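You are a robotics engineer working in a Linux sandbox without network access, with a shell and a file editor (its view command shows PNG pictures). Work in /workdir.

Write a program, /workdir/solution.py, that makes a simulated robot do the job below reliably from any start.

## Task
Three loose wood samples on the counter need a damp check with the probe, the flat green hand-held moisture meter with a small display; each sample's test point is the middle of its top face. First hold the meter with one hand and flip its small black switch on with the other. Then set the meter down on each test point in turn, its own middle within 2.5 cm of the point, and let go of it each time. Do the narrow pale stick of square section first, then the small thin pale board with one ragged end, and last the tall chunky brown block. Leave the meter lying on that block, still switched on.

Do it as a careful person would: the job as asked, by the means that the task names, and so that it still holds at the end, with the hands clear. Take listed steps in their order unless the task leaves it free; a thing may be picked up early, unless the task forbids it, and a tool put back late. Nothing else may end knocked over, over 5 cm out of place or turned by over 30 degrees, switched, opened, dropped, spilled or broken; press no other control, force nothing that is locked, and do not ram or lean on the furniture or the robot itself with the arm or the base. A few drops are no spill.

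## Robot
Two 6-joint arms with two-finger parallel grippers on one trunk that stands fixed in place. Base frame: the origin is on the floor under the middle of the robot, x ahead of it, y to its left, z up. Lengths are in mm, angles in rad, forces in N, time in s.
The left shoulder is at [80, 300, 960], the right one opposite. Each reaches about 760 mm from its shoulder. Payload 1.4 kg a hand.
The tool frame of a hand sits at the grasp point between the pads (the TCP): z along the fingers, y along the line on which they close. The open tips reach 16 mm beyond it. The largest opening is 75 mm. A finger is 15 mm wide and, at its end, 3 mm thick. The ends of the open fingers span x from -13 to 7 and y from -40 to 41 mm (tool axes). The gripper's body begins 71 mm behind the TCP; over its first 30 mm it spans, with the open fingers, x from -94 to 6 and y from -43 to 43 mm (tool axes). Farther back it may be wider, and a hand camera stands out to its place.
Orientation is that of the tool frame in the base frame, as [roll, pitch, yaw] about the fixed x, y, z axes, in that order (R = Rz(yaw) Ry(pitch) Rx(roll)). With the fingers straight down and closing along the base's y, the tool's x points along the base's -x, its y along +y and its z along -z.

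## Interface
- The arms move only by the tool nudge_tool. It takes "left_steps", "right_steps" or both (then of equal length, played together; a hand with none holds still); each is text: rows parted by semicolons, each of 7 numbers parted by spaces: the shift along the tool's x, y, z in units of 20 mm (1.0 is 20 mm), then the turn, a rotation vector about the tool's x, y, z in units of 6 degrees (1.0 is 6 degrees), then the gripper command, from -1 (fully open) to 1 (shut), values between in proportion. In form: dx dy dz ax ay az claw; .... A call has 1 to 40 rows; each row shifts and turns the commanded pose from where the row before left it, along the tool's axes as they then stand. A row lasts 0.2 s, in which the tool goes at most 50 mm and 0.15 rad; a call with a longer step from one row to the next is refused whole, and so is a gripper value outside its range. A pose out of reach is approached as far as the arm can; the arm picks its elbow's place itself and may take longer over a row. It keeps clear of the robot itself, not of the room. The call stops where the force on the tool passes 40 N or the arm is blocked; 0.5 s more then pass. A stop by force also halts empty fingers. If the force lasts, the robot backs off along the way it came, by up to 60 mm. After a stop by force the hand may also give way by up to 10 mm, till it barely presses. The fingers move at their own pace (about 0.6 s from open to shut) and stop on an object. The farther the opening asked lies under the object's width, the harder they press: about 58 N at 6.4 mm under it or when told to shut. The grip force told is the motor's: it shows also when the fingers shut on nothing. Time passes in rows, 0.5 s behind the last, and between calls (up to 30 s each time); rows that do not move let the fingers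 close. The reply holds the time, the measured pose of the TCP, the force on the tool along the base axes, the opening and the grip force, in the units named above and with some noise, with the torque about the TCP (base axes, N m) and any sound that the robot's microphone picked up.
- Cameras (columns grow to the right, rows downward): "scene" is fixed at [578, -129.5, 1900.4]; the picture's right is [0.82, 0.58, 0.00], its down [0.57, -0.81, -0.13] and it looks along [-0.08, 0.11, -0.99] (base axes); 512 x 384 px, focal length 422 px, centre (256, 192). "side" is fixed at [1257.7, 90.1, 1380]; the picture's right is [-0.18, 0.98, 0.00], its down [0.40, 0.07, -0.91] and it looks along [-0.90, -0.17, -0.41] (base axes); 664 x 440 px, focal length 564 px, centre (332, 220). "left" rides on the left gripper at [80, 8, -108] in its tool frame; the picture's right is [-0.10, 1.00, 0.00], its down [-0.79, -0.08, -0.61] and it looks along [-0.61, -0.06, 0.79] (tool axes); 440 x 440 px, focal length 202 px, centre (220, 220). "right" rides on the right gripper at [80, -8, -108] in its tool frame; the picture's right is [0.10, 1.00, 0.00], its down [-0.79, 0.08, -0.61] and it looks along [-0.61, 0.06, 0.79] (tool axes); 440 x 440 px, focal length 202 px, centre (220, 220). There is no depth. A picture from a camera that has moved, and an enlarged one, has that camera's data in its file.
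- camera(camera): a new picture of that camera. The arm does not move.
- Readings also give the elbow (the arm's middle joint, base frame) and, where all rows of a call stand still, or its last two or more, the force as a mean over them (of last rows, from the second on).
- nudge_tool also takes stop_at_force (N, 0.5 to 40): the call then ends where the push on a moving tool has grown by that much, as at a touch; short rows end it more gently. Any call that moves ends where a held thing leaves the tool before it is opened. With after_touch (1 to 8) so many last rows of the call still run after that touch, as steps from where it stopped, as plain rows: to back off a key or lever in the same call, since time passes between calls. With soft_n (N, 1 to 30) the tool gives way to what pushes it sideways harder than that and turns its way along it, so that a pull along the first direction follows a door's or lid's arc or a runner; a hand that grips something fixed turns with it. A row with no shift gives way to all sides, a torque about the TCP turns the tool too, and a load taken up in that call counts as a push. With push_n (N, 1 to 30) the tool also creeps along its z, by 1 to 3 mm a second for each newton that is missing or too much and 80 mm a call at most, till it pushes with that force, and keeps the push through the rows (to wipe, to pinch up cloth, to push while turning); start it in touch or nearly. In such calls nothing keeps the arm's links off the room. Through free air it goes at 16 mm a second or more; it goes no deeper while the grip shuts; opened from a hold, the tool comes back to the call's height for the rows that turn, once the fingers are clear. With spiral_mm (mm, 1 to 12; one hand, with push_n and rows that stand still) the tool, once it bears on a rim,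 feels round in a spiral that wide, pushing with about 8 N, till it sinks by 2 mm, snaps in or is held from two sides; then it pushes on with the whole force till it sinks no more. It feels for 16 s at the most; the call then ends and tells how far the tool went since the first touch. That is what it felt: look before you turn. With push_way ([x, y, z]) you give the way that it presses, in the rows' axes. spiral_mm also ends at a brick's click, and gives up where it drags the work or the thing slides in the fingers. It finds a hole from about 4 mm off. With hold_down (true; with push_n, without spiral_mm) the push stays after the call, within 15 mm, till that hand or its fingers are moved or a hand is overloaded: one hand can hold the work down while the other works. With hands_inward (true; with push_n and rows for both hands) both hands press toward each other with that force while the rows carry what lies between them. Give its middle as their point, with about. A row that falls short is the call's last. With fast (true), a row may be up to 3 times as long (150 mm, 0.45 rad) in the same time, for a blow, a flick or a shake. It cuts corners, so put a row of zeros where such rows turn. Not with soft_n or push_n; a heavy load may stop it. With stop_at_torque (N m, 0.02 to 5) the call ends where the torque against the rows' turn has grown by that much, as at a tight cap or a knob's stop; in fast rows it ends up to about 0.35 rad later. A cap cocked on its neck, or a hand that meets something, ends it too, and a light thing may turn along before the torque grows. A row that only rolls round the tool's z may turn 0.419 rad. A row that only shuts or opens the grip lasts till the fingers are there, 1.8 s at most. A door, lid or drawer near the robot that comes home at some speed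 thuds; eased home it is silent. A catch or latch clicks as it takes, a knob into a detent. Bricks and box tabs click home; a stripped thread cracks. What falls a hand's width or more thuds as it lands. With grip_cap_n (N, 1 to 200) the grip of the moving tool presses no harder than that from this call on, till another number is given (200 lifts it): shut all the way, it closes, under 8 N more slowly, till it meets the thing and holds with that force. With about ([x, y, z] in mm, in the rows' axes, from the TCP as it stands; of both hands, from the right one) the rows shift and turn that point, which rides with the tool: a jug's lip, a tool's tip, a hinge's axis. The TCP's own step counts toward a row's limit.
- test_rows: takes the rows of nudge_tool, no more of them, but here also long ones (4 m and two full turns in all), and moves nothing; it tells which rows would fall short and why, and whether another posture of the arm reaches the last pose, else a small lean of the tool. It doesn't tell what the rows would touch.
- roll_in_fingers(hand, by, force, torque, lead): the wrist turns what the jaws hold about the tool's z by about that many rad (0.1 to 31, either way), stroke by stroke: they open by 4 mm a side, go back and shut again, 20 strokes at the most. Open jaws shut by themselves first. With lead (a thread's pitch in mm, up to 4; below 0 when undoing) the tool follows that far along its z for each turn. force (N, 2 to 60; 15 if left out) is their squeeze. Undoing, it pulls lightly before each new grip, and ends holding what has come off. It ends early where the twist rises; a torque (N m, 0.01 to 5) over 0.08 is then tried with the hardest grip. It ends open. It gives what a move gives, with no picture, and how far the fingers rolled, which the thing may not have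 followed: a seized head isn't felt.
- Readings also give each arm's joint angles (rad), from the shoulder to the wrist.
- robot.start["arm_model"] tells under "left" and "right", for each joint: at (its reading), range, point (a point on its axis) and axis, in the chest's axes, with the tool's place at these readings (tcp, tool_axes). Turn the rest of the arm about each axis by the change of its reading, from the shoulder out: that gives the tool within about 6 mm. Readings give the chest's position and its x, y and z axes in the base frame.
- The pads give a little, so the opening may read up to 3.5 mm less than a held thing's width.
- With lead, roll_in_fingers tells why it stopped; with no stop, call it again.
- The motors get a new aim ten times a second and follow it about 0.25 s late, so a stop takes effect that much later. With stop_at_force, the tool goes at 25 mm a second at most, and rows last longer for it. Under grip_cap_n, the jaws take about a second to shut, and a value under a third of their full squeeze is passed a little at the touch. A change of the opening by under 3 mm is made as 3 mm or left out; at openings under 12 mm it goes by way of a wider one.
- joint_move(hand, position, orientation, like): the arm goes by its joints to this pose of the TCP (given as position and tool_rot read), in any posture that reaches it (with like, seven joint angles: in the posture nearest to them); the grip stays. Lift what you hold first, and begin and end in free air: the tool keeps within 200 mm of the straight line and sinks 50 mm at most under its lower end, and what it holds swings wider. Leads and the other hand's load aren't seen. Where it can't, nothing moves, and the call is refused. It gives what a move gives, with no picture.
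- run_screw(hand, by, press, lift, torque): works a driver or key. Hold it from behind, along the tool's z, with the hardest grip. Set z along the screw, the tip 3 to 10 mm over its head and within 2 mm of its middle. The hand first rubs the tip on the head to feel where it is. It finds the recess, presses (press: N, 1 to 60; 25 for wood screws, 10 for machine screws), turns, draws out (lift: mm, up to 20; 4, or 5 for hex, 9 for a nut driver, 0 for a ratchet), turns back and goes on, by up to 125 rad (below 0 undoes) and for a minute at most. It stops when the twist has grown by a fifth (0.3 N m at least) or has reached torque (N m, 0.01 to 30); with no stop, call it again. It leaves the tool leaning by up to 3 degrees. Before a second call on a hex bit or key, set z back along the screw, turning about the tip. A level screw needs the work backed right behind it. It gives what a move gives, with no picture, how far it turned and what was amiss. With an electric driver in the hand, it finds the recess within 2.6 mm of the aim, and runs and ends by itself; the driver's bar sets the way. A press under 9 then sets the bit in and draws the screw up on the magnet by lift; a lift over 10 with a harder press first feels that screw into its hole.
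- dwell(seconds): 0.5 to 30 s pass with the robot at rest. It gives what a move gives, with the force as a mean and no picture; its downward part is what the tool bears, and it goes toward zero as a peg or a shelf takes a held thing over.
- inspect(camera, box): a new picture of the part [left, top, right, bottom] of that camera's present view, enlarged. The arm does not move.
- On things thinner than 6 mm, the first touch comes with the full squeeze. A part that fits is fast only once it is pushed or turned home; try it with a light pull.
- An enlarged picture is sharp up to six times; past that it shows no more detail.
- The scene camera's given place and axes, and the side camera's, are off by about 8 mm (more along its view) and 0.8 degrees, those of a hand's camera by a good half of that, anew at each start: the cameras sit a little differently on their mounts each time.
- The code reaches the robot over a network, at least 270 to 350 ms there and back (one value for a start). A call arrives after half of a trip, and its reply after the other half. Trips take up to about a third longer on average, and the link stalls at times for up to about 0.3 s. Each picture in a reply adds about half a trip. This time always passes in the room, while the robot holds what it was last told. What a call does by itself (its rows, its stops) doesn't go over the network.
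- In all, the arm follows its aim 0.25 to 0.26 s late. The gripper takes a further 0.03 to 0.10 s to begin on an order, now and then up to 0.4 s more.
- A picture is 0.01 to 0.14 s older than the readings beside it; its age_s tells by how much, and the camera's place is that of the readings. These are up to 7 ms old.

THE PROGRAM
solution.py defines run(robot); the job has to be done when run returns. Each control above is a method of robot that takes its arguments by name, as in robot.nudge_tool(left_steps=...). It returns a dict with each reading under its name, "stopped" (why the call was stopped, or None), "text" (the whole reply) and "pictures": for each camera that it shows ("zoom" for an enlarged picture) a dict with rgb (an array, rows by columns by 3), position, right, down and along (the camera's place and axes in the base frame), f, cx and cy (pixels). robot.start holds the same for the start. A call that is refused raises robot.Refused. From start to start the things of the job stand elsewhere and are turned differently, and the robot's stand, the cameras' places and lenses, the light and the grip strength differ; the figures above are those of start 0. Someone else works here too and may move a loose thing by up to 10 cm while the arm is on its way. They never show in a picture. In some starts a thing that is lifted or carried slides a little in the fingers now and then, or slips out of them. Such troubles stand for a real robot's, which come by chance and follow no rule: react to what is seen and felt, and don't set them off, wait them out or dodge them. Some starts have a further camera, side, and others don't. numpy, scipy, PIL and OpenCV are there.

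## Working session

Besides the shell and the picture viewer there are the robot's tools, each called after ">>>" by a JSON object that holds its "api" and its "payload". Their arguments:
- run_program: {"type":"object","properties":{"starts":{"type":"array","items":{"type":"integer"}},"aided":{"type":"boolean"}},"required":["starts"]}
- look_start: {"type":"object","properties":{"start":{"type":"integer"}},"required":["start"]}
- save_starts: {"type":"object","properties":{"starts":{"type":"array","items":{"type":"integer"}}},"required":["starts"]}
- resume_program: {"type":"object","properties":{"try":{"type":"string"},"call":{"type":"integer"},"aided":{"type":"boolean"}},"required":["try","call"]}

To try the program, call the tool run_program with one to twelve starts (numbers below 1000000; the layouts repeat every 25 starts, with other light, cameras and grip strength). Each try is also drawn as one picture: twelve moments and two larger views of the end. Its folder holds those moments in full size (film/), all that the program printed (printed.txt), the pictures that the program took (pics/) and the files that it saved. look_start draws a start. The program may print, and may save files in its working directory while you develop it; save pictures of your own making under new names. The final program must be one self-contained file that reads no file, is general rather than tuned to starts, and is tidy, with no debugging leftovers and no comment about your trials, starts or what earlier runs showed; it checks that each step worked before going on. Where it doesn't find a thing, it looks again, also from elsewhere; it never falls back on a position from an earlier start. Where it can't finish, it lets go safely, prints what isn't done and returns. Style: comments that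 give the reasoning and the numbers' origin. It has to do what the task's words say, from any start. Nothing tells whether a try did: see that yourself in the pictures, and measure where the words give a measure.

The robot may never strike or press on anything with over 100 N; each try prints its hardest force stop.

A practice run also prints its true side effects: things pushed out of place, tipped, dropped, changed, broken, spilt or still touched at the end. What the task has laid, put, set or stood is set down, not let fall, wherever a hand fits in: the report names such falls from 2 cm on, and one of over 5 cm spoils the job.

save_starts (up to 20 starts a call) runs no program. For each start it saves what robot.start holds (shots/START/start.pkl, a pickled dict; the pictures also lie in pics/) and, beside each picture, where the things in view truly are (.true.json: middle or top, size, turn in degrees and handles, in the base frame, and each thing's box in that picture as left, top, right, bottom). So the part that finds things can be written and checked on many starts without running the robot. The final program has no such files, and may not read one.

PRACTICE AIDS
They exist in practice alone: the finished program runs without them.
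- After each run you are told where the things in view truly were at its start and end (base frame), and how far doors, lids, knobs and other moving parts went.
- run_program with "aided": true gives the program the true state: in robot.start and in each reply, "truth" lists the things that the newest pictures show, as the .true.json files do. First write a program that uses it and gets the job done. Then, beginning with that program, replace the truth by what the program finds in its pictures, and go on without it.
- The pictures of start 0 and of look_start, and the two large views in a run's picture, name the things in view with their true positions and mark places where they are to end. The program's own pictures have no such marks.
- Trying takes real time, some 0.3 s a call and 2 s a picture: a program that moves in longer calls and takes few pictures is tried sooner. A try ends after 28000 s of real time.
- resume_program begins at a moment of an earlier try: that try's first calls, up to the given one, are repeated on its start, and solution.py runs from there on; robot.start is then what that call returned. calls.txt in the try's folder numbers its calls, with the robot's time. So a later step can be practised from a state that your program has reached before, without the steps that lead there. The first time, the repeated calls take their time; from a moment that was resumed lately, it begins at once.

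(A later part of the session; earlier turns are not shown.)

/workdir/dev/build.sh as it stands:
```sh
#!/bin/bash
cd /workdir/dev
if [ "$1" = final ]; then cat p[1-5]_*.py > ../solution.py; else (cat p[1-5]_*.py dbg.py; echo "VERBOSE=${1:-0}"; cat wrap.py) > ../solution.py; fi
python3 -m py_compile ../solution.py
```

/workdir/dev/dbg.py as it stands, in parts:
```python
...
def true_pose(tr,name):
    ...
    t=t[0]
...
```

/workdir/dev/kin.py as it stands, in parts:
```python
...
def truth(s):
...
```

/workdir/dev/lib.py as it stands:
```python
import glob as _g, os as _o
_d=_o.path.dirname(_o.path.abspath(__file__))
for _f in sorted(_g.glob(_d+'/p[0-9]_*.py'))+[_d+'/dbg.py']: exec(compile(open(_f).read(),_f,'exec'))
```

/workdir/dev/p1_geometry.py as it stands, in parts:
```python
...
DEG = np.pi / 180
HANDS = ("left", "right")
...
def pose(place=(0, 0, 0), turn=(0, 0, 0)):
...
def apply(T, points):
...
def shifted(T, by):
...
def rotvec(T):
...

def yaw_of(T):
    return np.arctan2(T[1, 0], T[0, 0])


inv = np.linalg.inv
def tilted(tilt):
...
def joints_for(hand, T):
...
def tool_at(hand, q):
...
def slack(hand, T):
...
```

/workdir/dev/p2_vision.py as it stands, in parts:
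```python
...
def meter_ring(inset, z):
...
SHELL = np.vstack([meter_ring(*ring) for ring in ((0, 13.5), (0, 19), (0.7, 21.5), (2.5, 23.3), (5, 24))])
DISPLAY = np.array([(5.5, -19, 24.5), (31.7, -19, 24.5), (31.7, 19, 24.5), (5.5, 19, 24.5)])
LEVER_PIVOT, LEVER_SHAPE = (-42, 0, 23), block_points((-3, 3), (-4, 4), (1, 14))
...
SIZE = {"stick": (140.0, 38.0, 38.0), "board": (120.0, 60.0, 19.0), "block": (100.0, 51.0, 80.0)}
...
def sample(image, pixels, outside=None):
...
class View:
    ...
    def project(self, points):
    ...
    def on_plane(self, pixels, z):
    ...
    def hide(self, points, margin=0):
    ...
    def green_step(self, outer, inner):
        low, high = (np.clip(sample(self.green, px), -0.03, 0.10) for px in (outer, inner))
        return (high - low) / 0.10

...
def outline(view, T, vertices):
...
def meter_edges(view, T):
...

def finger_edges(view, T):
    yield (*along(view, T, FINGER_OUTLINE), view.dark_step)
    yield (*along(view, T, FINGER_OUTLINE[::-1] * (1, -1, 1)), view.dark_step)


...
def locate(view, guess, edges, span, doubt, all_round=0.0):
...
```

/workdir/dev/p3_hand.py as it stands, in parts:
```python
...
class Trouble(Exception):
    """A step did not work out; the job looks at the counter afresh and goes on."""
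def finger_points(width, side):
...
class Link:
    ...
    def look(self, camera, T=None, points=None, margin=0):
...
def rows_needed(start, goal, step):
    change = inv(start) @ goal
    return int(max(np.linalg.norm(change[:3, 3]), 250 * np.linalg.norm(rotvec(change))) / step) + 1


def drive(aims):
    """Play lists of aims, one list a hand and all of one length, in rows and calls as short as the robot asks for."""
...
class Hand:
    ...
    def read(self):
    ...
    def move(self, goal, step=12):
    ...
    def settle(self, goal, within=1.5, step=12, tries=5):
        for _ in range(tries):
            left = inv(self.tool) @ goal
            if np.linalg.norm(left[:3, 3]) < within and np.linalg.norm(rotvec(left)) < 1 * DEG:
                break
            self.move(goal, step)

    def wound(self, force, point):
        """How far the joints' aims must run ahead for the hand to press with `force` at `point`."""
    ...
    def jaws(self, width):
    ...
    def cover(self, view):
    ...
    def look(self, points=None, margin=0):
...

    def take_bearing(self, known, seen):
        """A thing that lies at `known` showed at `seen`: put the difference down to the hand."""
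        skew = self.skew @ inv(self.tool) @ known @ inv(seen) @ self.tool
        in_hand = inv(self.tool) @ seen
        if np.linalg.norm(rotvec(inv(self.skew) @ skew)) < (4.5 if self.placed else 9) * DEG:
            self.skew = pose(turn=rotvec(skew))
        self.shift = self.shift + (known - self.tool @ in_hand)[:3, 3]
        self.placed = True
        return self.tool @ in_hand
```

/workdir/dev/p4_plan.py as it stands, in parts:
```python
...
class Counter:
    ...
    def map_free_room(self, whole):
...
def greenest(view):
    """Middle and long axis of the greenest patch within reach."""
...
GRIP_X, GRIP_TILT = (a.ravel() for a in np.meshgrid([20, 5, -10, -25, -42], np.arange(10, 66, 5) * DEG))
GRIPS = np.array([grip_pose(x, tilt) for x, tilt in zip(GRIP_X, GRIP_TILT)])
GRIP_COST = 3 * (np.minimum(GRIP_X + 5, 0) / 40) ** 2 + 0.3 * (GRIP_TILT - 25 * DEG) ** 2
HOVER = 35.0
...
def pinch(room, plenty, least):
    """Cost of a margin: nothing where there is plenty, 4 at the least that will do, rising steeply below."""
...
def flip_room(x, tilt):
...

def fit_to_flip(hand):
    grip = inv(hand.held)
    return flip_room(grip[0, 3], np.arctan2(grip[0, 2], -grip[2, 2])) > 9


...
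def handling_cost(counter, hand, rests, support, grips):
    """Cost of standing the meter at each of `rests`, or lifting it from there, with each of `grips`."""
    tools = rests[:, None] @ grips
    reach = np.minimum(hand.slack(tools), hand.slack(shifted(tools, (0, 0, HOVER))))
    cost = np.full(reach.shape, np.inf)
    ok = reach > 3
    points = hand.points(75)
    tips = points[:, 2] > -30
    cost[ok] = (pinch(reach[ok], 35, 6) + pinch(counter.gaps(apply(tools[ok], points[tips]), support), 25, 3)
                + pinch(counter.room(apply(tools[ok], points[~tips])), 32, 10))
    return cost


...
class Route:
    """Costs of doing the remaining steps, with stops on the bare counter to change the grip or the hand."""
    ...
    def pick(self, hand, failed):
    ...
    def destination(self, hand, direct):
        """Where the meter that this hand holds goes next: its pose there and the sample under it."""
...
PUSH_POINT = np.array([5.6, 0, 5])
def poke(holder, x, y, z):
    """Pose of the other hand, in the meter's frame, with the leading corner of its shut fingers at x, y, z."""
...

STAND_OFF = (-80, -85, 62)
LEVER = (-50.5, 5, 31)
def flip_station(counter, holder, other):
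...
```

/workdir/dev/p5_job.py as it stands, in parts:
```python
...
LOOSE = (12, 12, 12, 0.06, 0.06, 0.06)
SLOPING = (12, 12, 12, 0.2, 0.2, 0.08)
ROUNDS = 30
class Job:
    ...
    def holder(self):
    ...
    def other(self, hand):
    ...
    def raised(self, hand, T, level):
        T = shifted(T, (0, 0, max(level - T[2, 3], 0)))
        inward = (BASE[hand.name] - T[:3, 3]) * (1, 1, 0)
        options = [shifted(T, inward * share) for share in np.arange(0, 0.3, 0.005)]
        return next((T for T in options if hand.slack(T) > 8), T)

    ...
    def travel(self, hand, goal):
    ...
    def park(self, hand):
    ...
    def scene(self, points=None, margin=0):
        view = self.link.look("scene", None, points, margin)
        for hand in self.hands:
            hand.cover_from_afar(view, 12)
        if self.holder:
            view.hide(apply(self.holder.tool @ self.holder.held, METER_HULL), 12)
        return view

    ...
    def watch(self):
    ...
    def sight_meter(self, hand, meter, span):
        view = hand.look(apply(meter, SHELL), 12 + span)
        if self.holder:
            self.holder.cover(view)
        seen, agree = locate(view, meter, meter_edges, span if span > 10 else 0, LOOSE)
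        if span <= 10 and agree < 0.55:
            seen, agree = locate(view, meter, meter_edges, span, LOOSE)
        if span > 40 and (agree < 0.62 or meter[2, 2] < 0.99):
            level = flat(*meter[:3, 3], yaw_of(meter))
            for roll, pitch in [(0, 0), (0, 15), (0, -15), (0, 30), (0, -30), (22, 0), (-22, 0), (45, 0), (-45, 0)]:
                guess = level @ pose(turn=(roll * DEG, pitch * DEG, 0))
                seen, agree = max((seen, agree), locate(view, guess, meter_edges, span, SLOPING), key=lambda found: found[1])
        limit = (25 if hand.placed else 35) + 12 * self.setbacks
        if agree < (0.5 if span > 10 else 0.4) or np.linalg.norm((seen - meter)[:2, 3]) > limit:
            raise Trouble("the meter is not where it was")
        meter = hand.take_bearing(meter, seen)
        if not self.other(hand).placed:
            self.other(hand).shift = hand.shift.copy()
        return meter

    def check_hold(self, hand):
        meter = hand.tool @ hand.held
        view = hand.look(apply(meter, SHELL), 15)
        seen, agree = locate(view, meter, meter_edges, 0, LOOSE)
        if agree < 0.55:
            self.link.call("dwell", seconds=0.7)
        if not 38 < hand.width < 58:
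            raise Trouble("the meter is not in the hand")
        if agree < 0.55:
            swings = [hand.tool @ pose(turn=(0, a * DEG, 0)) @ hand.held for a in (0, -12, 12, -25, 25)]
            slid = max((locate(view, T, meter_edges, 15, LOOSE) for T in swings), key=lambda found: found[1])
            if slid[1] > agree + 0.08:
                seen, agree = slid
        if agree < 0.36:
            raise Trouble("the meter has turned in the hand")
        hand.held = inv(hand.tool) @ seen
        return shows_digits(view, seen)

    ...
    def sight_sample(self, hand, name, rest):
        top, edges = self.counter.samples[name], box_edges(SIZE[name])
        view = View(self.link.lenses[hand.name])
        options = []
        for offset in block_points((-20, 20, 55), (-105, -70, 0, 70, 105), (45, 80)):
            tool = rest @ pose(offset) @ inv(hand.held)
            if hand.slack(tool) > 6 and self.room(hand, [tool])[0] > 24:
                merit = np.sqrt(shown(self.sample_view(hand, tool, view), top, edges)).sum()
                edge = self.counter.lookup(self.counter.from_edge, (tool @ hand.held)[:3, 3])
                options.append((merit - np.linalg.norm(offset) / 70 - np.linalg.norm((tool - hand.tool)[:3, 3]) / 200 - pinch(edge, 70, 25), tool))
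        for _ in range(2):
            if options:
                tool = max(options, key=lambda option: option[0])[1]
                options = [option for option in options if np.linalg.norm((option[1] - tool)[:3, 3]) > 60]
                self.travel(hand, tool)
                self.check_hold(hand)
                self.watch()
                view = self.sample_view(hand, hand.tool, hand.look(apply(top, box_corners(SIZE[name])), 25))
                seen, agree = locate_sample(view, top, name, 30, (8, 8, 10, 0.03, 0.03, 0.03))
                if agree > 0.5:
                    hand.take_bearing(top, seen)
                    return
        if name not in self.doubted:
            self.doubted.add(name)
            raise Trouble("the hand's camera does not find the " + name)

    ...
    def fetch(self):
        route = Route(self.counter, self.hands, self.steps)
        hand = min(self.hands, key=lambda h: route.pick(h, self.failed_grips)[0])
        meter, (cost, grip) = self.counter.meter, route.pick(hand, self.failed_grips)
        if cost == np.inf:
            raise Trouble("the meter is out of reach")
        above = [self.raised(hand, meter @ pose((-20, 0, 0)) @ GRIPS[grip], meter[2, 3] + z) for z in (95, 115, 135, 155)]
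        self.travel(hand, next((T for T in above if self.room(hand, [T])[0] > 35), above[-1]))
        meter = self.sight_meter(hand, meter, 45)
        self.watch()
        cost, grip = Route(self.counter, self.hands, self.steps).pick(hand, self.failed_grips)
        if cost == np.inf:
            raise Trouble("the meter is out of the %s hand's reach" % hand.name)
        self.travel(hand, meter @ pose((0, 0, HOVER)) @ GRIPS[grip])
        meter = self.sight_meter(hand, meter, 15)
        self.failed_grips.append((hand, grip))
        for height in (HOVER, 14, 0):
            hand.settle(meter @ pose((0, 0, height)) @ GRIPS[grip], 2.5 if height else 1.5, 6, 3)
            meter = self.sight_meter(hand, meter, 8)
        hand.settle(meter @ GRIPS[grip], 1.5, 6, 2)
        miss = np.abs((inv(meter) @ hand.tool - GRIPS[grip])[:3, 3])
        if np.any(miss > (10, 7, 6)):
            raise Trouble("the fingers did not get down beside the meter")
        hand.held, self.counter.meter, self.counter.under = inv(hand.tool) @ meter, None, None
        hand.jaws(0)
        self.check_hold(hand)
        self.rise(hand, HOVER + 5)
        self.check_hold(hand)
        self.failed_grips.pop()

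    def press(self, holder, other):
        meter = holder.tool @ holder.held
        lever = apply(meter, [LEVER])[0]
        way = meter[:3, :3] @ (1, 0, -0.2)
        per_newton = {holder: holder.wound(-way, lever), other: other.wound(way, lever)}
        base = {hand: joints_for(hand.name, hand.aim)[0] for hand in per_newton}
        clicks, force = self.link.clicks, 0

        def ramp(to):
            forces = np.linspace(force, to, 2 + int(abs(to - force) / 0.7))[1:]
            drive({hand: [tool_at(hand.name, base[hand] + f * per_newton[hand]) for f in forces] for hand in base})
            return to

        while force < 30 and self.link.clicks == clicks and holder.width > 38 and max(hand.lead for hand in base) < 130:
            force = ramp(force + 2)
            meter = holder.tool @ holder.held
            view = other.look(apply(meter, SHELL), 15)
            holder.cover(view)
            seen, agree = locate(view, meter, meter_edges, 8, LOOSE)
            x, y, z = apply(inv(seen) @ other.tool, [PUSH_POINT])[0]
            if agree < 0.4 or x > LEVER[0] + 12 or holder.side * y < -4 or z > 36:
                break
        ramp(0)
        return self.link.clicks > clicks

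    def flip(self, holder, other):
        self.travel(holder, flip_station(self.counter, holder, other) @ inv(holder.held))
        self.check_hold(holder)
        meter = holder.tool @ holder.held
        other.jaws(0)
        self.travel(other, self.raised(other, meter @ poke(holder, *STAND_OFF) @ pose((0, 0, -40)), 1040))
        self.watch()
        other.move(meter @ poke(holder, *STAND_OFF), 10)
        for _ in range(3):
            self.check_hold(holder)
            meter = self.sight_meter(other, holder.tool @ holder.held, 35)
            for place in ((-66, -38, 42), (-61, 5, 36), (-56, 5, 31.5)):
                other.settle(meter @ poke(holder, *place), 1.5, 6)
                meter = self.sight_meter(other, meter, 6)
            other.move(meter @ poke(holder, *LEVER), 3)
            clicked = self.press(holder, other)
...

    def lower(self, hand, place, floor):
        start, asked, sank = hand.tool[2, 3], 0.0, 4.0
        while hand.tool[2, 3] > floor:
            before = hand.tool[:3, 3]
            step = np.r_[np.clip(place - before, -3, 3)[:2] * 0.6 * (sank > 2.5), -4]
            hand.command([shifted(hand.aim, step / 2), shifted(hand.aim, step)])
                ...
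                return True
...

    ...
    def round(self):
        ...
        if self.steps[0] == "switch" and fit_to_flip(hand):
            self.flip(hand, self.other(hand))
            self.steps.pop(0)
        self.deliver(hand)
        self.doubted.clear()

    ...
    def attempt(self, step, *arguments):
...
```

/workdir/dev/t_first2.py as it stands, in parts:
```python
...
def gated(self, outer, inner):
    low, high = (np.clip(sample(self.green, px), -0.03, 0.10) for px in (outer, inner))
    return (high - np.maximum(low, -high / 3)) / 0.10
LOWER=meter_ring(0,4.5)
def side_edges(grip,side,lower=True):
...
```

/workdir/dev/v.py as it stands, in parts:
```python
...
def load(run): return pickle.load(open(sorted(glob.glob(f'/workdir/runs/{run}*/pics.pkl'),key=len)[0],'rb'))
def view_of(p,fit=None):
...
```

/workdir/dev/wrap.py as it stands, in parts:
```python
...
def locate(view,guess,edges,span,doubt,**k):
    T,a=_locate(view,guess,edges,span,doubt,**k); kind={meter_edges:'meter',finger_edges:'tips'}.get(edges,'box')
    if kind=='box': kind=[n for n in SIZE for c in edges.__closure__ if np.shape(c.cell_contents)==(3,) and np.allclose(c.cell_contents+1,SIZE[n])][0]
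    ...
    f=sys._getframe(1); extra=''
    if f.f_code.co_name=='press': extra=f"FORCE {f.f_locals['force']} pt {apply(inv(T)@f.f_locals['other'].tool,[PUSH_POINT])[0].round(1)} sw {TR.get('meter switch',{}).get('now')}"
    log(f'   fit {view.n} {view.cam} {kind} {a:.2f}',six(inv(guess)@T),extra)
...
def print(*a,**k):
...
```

View /workdir/dev/t.png

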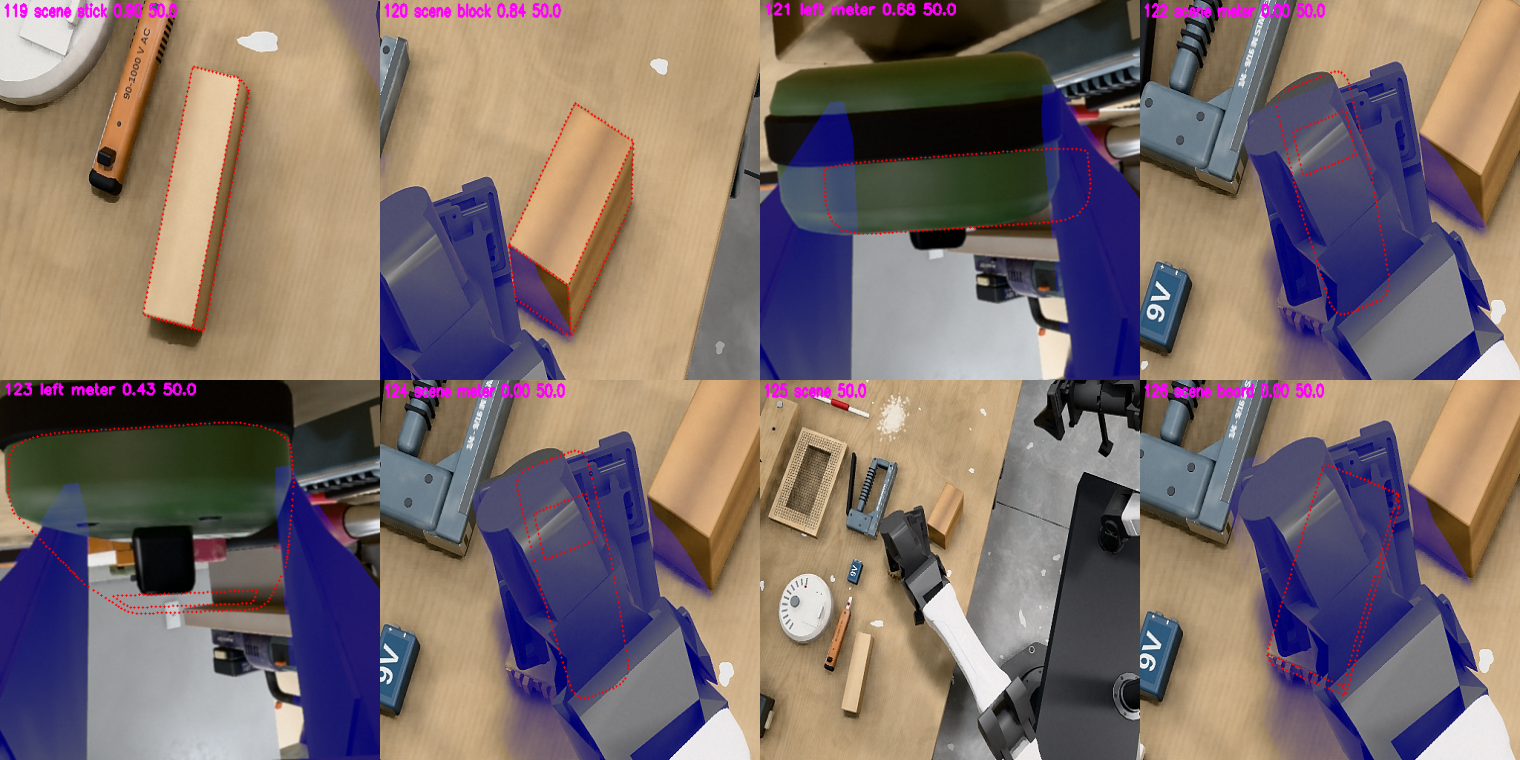

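```bash
cd /workdir/dev; cp -r p?_*.py old/ ; python3 - <<'E'
import re
def sub(f,a,b,n=1):
    s=open(f).read(); assert s.count(a)>=1,(f,a); open(f,'w').write(s.replace(a,b) if n==0 else s.replace(a,b,n))
sub('p1_geometry.py','''def yaw_of(T):''','''def angle(T):
    return np.linalg.norm(rotvec(T))


def yaw_of(T):''')
for f in ('p3_hand.py',):
    sub(f,'250 * np.linalg.norm(rotvec(change))','250 * angle(change)')
    sub(f,'np.linalg.norm(rotvec(left)) < 1 * DEG','angle(left) < 1 * DEG')
sub('p2_vision.py','return (high - low) / 0.10','return (high - np.maximum(low, -high / 3)) / 0.10')
sub('p2_vision.py','''def finger_edges(view, T):''','''def side_edges(finger):
    """The meter seen from the side, behind a finger of the hand that holds it (its points in the meter's frame)."""
    def edges(view, T):
        hull = cv2.convexHull(view.project(apply(T, finger)).astype(np.float32))
        whole, outward = outline(view, T, np.vstack([SHELL, LOWER_SHELL]))
        low = whole[:, 2] < 7
        for points, normals, contrast in (*meter_edges(view, T), (whole[low], outward[low], view.green_step)):
            free = np.array([cv2.pointPolygonTest(hull, tuple(px), True) < -3 for px in view.project(apply(T, points))], bool)
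            yield points[free], normals[free], contrast
    return edges


def finger_edges(view, T):''')
sub('p2_vision.py','DISPLAY = np','LOWER_SHELL = meter_ring(0, 4.5)\nDISPLAY = np')
sub('p3_hand.py','''    def take_bearing(self, known, seen):''','''    def take_bearing(self, known, seen, sure=False):''')
sub('p3_hand.py','''        if np.linalg.norm(rotvec(inv(self.skew) @ skew)) < (4.5 if self.placed else 9) * DEG:''','''        if sure or angle(skew) < (6.5 if self.placed else 9.5) * DEG or angle(inv(self.skew) @ skew) < 4 * DEG:''')
# planning
sub('p4_plan.py','0.3 * (GRIP_TILT - 25 * DEG) ** 2','0.3 * (GRIP_TILT - 25 * DEG) ** 2 + np.maximum(GRIP_TILT / DEG - 40, 0) ** 2 / 100')
sub('p4_plan.py','ok = reach > 3','ok = reach > 7')
sub('p4_plan.py','pinch(reach[ok], 35, 6)','pinch(reach[ok], 38, 10)')
sub('p4_plan.py','''def fit_to_flip(hand):
    grip = inv(hand.held)
    return flip_room(grip[0, 3], np.arctan2(grip[0, 2], -grip[2, 2])) > 9
''','''def grip_of(held):
    """Place along the meter, height and tilt of the tool, from the meter's pose in the hand."""
    grip = inv(held)
    return grip[0, 3], grip[2, 3], np.arctan2(grip[0, 2], -grip[2, 2])


def squared(held):
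    x, z, tilt = grip_of(held)
    return inv(pose((x, 0, z)) @ tilted(tilt))


def fit_to_flip(hand):
    x, _, tilt = grip_of(hand.held)
    return flip_room(x, tilt) > 9
''')
sub('p4_plan.py','STAND_OFF = (-80, -85, 62)','STAND_OFF = (-80, -88, 68)')
# job
f='p5_job.py'
sub(f,'if hand.slack(T) > 8), T)','if hand.slack(T) > 12), T)')
sub(f,'if hand.slack(tool) > 6 and','if hand.slack(tool) > 10 and')
sub(f,'''        if self.holder:
            self.holder.cover(view)
        seen, agree = locate(view, meter, meter_edges, span if''','''        seen, agree = locate(view, meter, meter_edges, span if''')
sub(f,'''    def check_hold(self, hand):
        meter = hand.tool @ hand.held
        view = hand.look(apply(meter, SHELL), 15)
        seen, agree = locate(view, meter, meter_edges, 0, LOOSE)''','''    def from_the_side(self, holder, other, span):
        meter = holder.tool @ holder.held
        view = other.look(apply(meter, SHELL), 12 + span)
        edges = side_edges(apply(inv(holder.held), finger_points(holder.width, -holder.side)))
        return locate(view, meter, edges, span, ASKEW if span > 20 else LOOSE)

    def line_up(self, holder, other, span):
        seen, agree = self.from_the_side(holder, other, span)
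        if agree < 0.5:
            raise Trouble("the free hand's camera does not find the meter")
        return other.take_bearing(holder.tool @ holder.held, seen, sure=True)

    def check_hold(self, hand):
        meter = hand.tool @ hand.held
        view = hand.look(apply(meter, SHELL), 15)
        seen, agree = locate(view, meter, meter_edges, 0, GRIPPED)''')
sub(f,'''            slid = max((locate(view, T, meter_edges, 15, LOOSE) for T in swings), key=lambda found: found[1])
            if slid[1] > agree + 0.08:''','''            slid = max((locate(view, T, meter_edges, 15, GRIPPED) for T in swings), key=lambda found: found[1])
            if slid[1] > max(agree + 0.08, 0.52):''')
sub(f,'''        hand.held = inv(hand.tool) @ seen
''','''        hand.held = squared(inv(hand.tool) @ seen)
''')
sub(f,'''SLOPING = (''','''ASKEW = (20, 20, 20, 0.12, 0.12, 0.08)
GRIPPED = (12, 2, 12, 0.02, 0.08, 0.02)
SLOPING = (''')
sub(f,'''        meter = self.sight_meter(hand, meter, 45)
''','''        meter = self.counter.meter = self.sight_meter(hand, meter, 45)
''')
sub(f,'hand.held, self.counter.meter, self.counter.under = inv(hand.tool) @ meter, None, None','hand.held, self.counter.meter, self.counter.under = squared(inv(hand.tool) @ meter), None, None')
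s=open(f).read()
a=s.index('    def press(self'); b=s.index('    def lower(self')
s=s[:a]+'''    def press(self, holder, other):
        meter = holder.tool @ holder.held
        lever = apply(meter, [LEVER])[0]
        way = meter[:3, :3] @ (1, 0, -0.2)
        per_newton = {holder: holder.wound(-way, lever), other: other.wound(way, lever)}
        base = {hand: joints_for(hand.name, hand.aim)[0] for hand in per_newton}

        def aims(forces):
            return {hand: [tool_at(hand.name, base[hand] + f * per_newton[hand]) for f in forces] for hand in base}

        clicks, force = self.link.clicks, 0
        for peak in range(2, 27, 2):
            if min(slack(hand.name, T) for hand, (T,) in aims([peak]).items()) < 1:
                break
            forces = list(np.arange(peak, force, -0.7)[::-1])
            force = min(peak, 8)
            if peak > force:
                forces += [peak, *range(peak, force - 1, -2)]
            drive(aims(forces))
            if self.link.clicks > clicks or holder.width < 38:
                break
            seen, agree = self.from_the_side(holder, other, 8)
            x, y, z = apply(inv(seen) @ other.tool, [PUSH_POINT])[0]
            if agree < 0.4 or x > LEVER[0] + 12 or holder.side * y < -4 or z > 36:
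                break
        drive(aims(np.linspace(force, 0, force + 2)[1:]))

    def flip(self, holder, other):
        self.travel(holder, flip_station(self.counter, holder, other) @ inv(holder.held))
        self.check_hold(holder)
        meter = holder.tool @ holder.held
        other.jaws(0)
        self.travel(other, self.raised(other, meter @ poke(holder, *STAND_OFF) @ pose((0, 0, -40)), 1040))
        self.watch()
        other.move(meter @ poke(holder, *STAND_OFF), 10)
        for _ in range(3):
            self.check_hold(holder)
            meter = self.line_up(holder, other, 50)
            for place in ((-66, -38, 42), (-61, 5, 36), (-56, 5, 31.5)):
                other.settle(meter @ poke(holder, *place), 1.5, 6)
                meter = self.line_up(holder, other, 8)
            clicks = self.link.clicks
            other.move(meter @ poke(holder, *LEVER), 3)
            self.attempt(self.press, holder, other)
            if self.link.clicks > clicks:
                self.steps.pop(0)
            other.move(other.tool @ pose((-6, 0, -40)), 6)
            other.move(holder.tool @ holder.held @ poke(holder, *STAND_OFF), 10)
            if self.check_hold(holder) and self.steps[0] == "switch":
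                self.steps.pop(0)
            if self.steps[0] != "switch":
                return self.park(other)
        raise Trouble("the switch did not go over")

'''+s[b:]
open(f,'w').write(s)
sub(f,'''            self.flip(hand, self.other(hand))
            self.steps.pop(0)
''','''            other = self.other(hand)
            bearing = other.skew, other.shift, other.placed
            try:
                self.flip(hand, other)
            finally:
                other.skew, other.shift, other.placed = bearing
''')
# wrapper
sub('wrap.py',"kind={meter_edges:'meter',finger_edges:'tips'}.get(edges,'box')","kind='meter' if 'side_edges' in edges.__qualname__ else {meter_edges:'meter',finger_edges:'tips'}.get(edges,'box')")
sub('wrap.py','''    if f.f_code.co_name=='press': extra=f"FORCE {f.f_locals['force']} pt''','''    if f.f_code.co_name=='from_the_side': f=sys._getframe(2)
    if f.f_code.co_name=='press': extra=f"FORCE {f.f_locals['peak']} pt''')
E
grep -n "def cover\b" -A3 p3_hand.py; grep -n "\.cover(" p*.py; ./build.sh 0 && cat t_plan.py | head -60
```

```text
162:    def cover(self, view):
163-        for part in (finger_points(self.width, 1), finger_points(self.width, -1)):
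164-            view.hide(apply(self.tool, part))
165-
p3_hand.py:177:        self.cover(view)
from lib import *
from kin import truth
class FakeLink:
    def __init__(s,d): s.reading=d; s.lenses=d['pictures']
ims=[]
for s in range(25):
    d,T=truth(s); tr=list(T.values()); link=FakeLink(d); C=Counter(link); hands=[Hand(link,h) for h in HANDS]
    C.samples={n:true_pose(tr,n) for n in SIZE}; C.meter=true_pose(tr,'meter')
    v=View(d['pictures']['scene'])
    # stand-in for the camera's offset
    w=v.on_plane(v.project(greenest(v)[:3,3]+(0,0,22)),922)-apply(C.meter,[(-7,0,22)])[0]; v.T=shifted(v.T,-w)
    C.map_free_room(v); out=[]; t0=time.time(); steps=['switch','stick','board','block']; hand=None
    im=from_above(v,v.rgb[:,:,::-1].copy(),900,0,MAP_SHAPE)[0]; im[C.from_clutter==0]=(255,0,255); im[(C.from_edge>0)&(C.from_edge<4)]=(0,0,255)
    for it in range(10):
        if not steps: break
        R=Route(C,hands,steps)
        if it==0:
            for p in R.spots[:,:2,3]: cv2.circle(im,tuple(((p-C.frame[:2,3])/CELL).astype(int).tolist()),2,(255,0,0),-1)
        (c,g),hand=min(((R.pick(h),h) for h in hands),key=lambda o:o[0][0])
        P=C.meter@GRIPS[g]; pts=apply(P,hand.points(75)); tp=hand.points(75)[:,2]>-30; txt=f'{hand.name[0]}({GRIP_X[g]},{GRIP_TILT[g]/DEG:.0f})s{hand.slack(P):.0f},g{C.gaps(pts[tp],C.under):.0f},c{C.room(pts[~tp]):.0f}'+(f' ={c:.1f}' if it==0 else '')
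        hand.held=inv(GRIPS[g]); hand.read=lambda P=C.meter@GRIPS[g]: P
        if steps[0]=='switch' and R.direct[hand][g]<=R.to_go[hand][g]: steps.pop(0); txt+=' flip'; R=Route(C,hands,steps)
        try: rest,sup=R.destination(hand)
        except Trouble: out.append(txt+' STUCK'); break
        C.meter,C.under=rest,sup
        txt+=f'>{(sup or "-")[:2]}s{hand.slack(rest@GRIPS[g]):.0f}'
        if sup: steps.pop(0)
        out.append(txt)
    if s>12: print(s,len(R.spots),' | '.join(out))
    ims.append(im)
print(time.time()-t0); tile(ims[:24],8,200)
```

```bash
cd /workdir/dev; python3 - <<'E'
s=open('p3_hand.py').read()
s=s.replace('''    def cover(self, view):
        for part in (finger_points(self.width, 1), finger_points(self.width, -1)):
            view.hide(apply(self.tool, part))

''','').replace('''        self.cover(view)
''','''        for side in (1, -1):
            view.hide(apply(self.tool, finger_points(self.width, side)))
''')
open('p3_hand.py','w').write(s)
E
cat > t_plan.py <<'E'
from lib import *
from kin import truth
class FakeLink:
    def __init__(s,d): s.reading=d; s.lenses=d['pictures']
for s in range(25):
    d,T=truth(s); tr=list(T.values()); link=FakeLink(d); C=Counter(); hands=[Hand(link,h) for h in HANDS]
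    C.samples={n:true_pose(tr,n) for n in SIZE}; C.meter=true_pose(tr,'meter')
    v=View(d['pictures']['scene'])
    w=v.on_plane(v.project(greenest(v)[:3,3]+(0,0,22)),922)-apply(C.meter,[(-7,0,22)])[0]; v.T=shifted(v.T,-w)
    C.map_free_room(v); out=[]; steps=['switch','stick','board','block']; hand=None
    for it in range(10):
        if not steps: break
        R=Route(C,hands,steps)
        (c,g),hand=min(((R.pick(h,[]),h) for h in hands),key=lambda o:o[0][0])
        P=C.meter@GRIPS[g]; txt=f'{hand.name[0]}({GRIP_X[g]},{GRIP_TILT[g]/DEG:.0f})s{hand.slack(P):.0f}'+(f' ={c:.1f}' if it==0 else '')
        hand.held=inv(GRIPS[g]); hand.read=lambda P=C.meter@GRIPS[g]: P
        if steps[0]=='switch' and fit_to_flip(hand): steps.pop(0); txt+=' flip'; R=Route(C,hands,steps)
        try: rest,sup=R.destination(hand,True)
        except Trouble: out.append(txt+' STUCK'); break
        C.meter,C.under=rest,sup
        txt+=f'>{(sup or "-")[:2]} s{hand.slack(rest@GRIPS[g]):.0f}'
        if sup: steps.pop(0)
        out.append(txt)
    print(s,' | '.join(out))
E
OMP_NUM_THREADS=1 python3 t_plan.py
```

```text
0 l(-25,40)s49 =17.9>- s120 | l(20,30)s51 flip>- s51 | l(-42,45)s114>st s46 | l(-25,50)s51>bo s31 | r(-25,50)s44>bl s75
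1 l(20,30)s43 =36.3 flip>- s49 | l(-42,55)s94>st s36 | l(-42,55)s36>bo s36 | r(-10,45)s45>bl s49
2 l(20,40)s54 =2.4 flip>st s97 | l(-10,40)s107>bo s53 | r(5,40)s52>bl s57
3 l(20,45)s37 =5.4>- s112 | l(5,25)s55 flip>st s51 | l(-25,40)s109>bo s77 | r(-25,40)s51>bl s54
4 l(-25,45)s36 =11.0>- s122 | l(20,35)s39 flip>st s63 | l(-25,50)s116>bo s42 | r(-10,40)s49>bl s54
5 l(20,30)s50 =2.3 flip>- s61 | l(5,40)s115>st s64 | l(5,40)s64>bo s51 | r(5,35)s54>bl s65
6 l(20,25)s73 =1.7 flip>st s65 | l(20,30)s79>bo s63 | r(-10,40)s86>bl s56
7 l(20,25)s76 =5.0 flip>- s63 | l(20,40)s102>st s48 | l(20,45)s55>bo s68 | r(-10,45)s48>bl s106
8 l(5,30)s49 =1.2 flip>st s73 | l(5,25)s60>bo s54 | r(5,45)s72>bl s53
9 l(5,40)s63 =4.4>- s117 | l(20,25)s49 flip>st s56 | l(5,25)s57>- s52 | r(-10,40)s59>bo s52 | r(5,45)s59>bl s54
10 l(20,25)s55 =3.3 flip>st s44 | l(20,30)s54>bo s51 | r(5,25)s62>bl s56
11 r(-10,45)s46 =8.0>- s45 | l(5,30)s42 flip>st s69 | l(-25,50)s109>bo s46 | r(-10,40)s66>bl s56
12 l(5,30)s45 =1.0 flip>st s68 | l(5,35)s81>bo s60 | r(20,30)s56>bl s60
13 l(-25,45)s47 =34.8>- s110 | l(5,35)s40 flip>- s40 | l(-42,50)s127>st s23 | l(-42,55)s43>bo s43 | r(-10,50)s48>bl s89
14 l(5,30)s44 =17.4 flip>- s74 | l(-10,40)s106>st s51 | l(-25,50)s107>bo s34 | r(-25,50)s39>bl s81
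15 l(5,30)s39 =1.7 flip>st s85 | l(5,45)s89>bo s45 | r(20,30)s51>bl s53
16 l(-10,40)s49 =13.2>- s116 | l(5,25)s60 flip>st s51 | l(-25,50)s96>bo s39 | l(-25,50)s39>bl s68
17 l(5,30)s39 =1.5 flip>st s76 | l(5,40)s102>bo s55 | r(5,40)s53>bl s91
18 l(20,25)s74 =2.1 flip>- s66 | l(5,35)s102>st s54 | l(5,35)s54>bo s71 | r(-10,40)s79>bl s51
19 l(20,40)s47 =2.8 flip>st s84 | l(-10,40)s102>bo s53 | r(-10,40)s72>bl s53
20 l(20,35)s43 =4.8 flip>- s69 | l(-10,40)s113>st s51 | l(-10,45)s71>bo s51 | r(5,40)s49>bl s80
21 l(20,35)s45 =3.1 flip>st s37 | l(-10,45)s106>bo s51 | r(20,40)s58>bl s74
22 l(-10,40)s57 =15.3>- s117 | l(20,30)s51 flip>- s51 | l(-10,40)s117>st s53 | l(-10,40)s53>- s44 | r(-42,45)s49>bo s42 | r(-25,50)s47>bl s47
23 l(20,30)s39 =3.2 flip>- s77 | l(-10,40)s115>st s55 | l(-10,40)s55>bo s50 | r(5,40)s47>bl s89
24 l(20,25)s51 =0.0 flip>st s70 | l(5,30)s85>bo s58 | r(5,35)s56>bl s61
```

```bash
cd /workdir/dev; cat > t_reg.py <<'E'
from v import *
import random
random.seed(1); R={'scene':[], 'hand':[]}
for d in sorted(glob.glob('/workdir/runs/015_start*')):
    P=load(d.split('/')[-1])
    c=[(p,max(p['fits'],key=lambda f:f['agree'])) for p in P if p['fits'] and p['fits'][0]['kind']=='meter']
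    c=[(p,f) for p,f in c if f['agree']>0.45 and f['span']!=16]
    for p,f in random.sample(c,min(len(c),30)):
        T,a=locate(view_of(p,f),f['guess'],meter_edges,f['span'],f['doubt'])
        R['scene' if p['cam']=='scene' else 'hand'].append((f['agree'],a-f['agree'],np.linalg.norm((T-f['T'])[:3,3])))
for k,r in R.items():
    r=np.array(r); print(k,len(r),'d agree',np.percentile(r[:,1],[0,2,10,50,90,100]).round(3),'shift',np.percentile(r[:,2],[50,90,98,100]).round(1))
E
OMP_NUM_THREADS=1 python3 t_reg.py & (OMP_NUM_THREADS=1 timeout 500 python3 mock.py 0 3 1 2>&1 | tail -12 | cut -c1-200); wait
```

```text
r, 50)
  File "/workdir/dev/p5_job.py", line 150, in line_up
    seen, agree = self.from_the_side(holder, other, span)
                  ~~~~~~~~~~~~~~~~~~^^^^^^^^^^^^^^^^^^^^^
  File "/workdir/dev/p5_job.py", line 147, in from_the_side
    return locate(view, meter, edges, span, ASKEW if span > 20 else LOOSE)
  File "/workdir/dev/mock.py", line 61, in mlocate
    else: T=w.c.samples[[n for n in SIZE for c in edges.__closure__ if np.shape(c.cell_contents)==(3,) and np.allclose(c.cell_contents+1,SIZE[n])][0]]
                        ~~~~~~~~~~~~~~~~~~~~~~~~~~~~~~~~~~~~~~~~~~~~~~~~~~~~~~~~~~~~~~~~~~~~~~~~~~~~~~~~~~~~~~~~~~~~~~~~~~~~~~~~~~~~~~~~~~~~~~~~~~^^^
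IndexError: list index out of range

2 17 2s 
scene 27 d agree [-0.05 -0.04 -0.01  0.    0.    0.02] shift [0.8 1.2 5.  7.5]
hand 273 d agree [-0.14 -0.08 -0.04 -0.01  0.01  0.07] shift [0.1 0.5 1.9 9.8]
```

```bash
cd /workdir/dev; sed -n 52,66p mock.py | cut -c1-220; sed -i "s/edges is meter_edges/(edges is meter_edges or 'side_edges' in edges.__qualname__)/" mock.py; OMP_NUM_THREADS=1 timeout 500 python3 mock.py 0 4 1 2>&1 | tail -12 | cut -c1-200; ./build.sh 0
```

```text
        if len([x for x in k if x.endswith('_steps')])==2 and s.held and not s.on and s.rng.random()<.25: s.on=True; extra['heard']='click'; s.events.append('on')
        if s.ch(.004):
            n=s.rng.choice(list(SIZE)); T=shifted(s.c.samples[n],(*s.rng.uniform(-60,60,2),0))
            if box_gap(apply(s.M,METER_POINTS)*(1,1,0)+(0,0,900),T,SIZE[n]).min()>20 and box_gap(apply(s.M,UNDERSIDE),s.c.samples[n],SIZE[n]).min()>5 and s.c.gaps(apply(T,box_corners(SIZE[n])),n)>30: s.c.samples[n]=T; s.
        if s.ch(.002): s.cmd=dict(s.T); return s.reply(stopped='force')
        return s.reply(**extra)
def mlocate(view,guess,edges,span,doubt,**k):
    if edges is lib.finger_edges: return guess,(.3 if w.ch(.3) else .9)
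    if edges is lib.meter_edges: T=w.M
    else: T=w.c.samples[[n for n in SIZE for c in edges.__closure__ if np.shape(c.cell_contents)==(3,) and np.allclose(c.cell_contents+1,SIZE[n])][0]]
    if w.ch(.02) or np.linalg.norm((T-guess)[:2,3])>span+15 or (edges is lib.meter_edges and T[:3,0]@guess[:3,0]<0): return guess,.25
    return T,.85
lib.locate=mlocate
lib.greenest=lambda v: None if w.ch(.1) else flat(*w.M[:3,3],yaw_of(w.M)+np.pi*(w.rng.random()<.5))
lib.box_candidates=lambda v,n: [] if w.ch(.1) else [(1,w.c.samples[n])]
r, 50)
  File "/workdir/dev/p5_job.py", line 150, in line_up
    seen, agree = self.from_the_side(holder, other, span)
                  ~~~~~~~~~~~~~~~~~~^^^^^^^^^^^^^^^^^^^^^
  File "/workdir/dev/p5_job.py", line 147, in from_the_side
    return locate(view, meter, edges, span, ASKEW if span > 20 else LOOSE)
  File "/workdir/dev/mock.py", line 61, in mlocate
    else: T=w.c.samples[[n for n in SIZE for c in edges.__closure__ if np.shape(c.cell_contents)==(3,) and np.allclose(c.cell_contents+1,SIZE[n])][0]]
                        ~~~~~~~~~~~~~~~~~~~~~~~~~~~~~~~~~~~~~~~~~~~~~~~~~~~~~~~~~~~~~~~~~~~~~~~~~~~~~~~~~~~~~~~~~~~~~~~~~~~~~~~~~~~~~~~~~~~~~~~~~~^^^
IndexError: list index out of range

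3 46 5s counter SLIP [the arm was stoppe]
```

```bash
cd /workdir/dev; sed -i "s/edges is lib.meter_edges/(edges is lib.meter_edges or 'side_edges' in edges.__qualname__)/" mock.py; OMP_NUM_THREADS=1 timeout 500 python3 mock.py 0 4 1 2>&1 | tail -12 | cut -c1-200; ./build.sh 0
```

```text
0 155 6s counter [the free hand's ca] [x] on counter stick board block [Done: the meter is]
1 131 9s [the free hand's ca] on [the block is not w] counter [the block is not w] stick SLIP [the arm was stoppe] board block [Done: the meter is]
2 91 7s [the free hand's ca] on moved stick [the stick is not w] stick board block [Done: the meter is]
3 115 9s counter SLIP [the arm was stoppe] on stick board reach [the stick is not w] [the board is not w] block [Done: the meter is]
```

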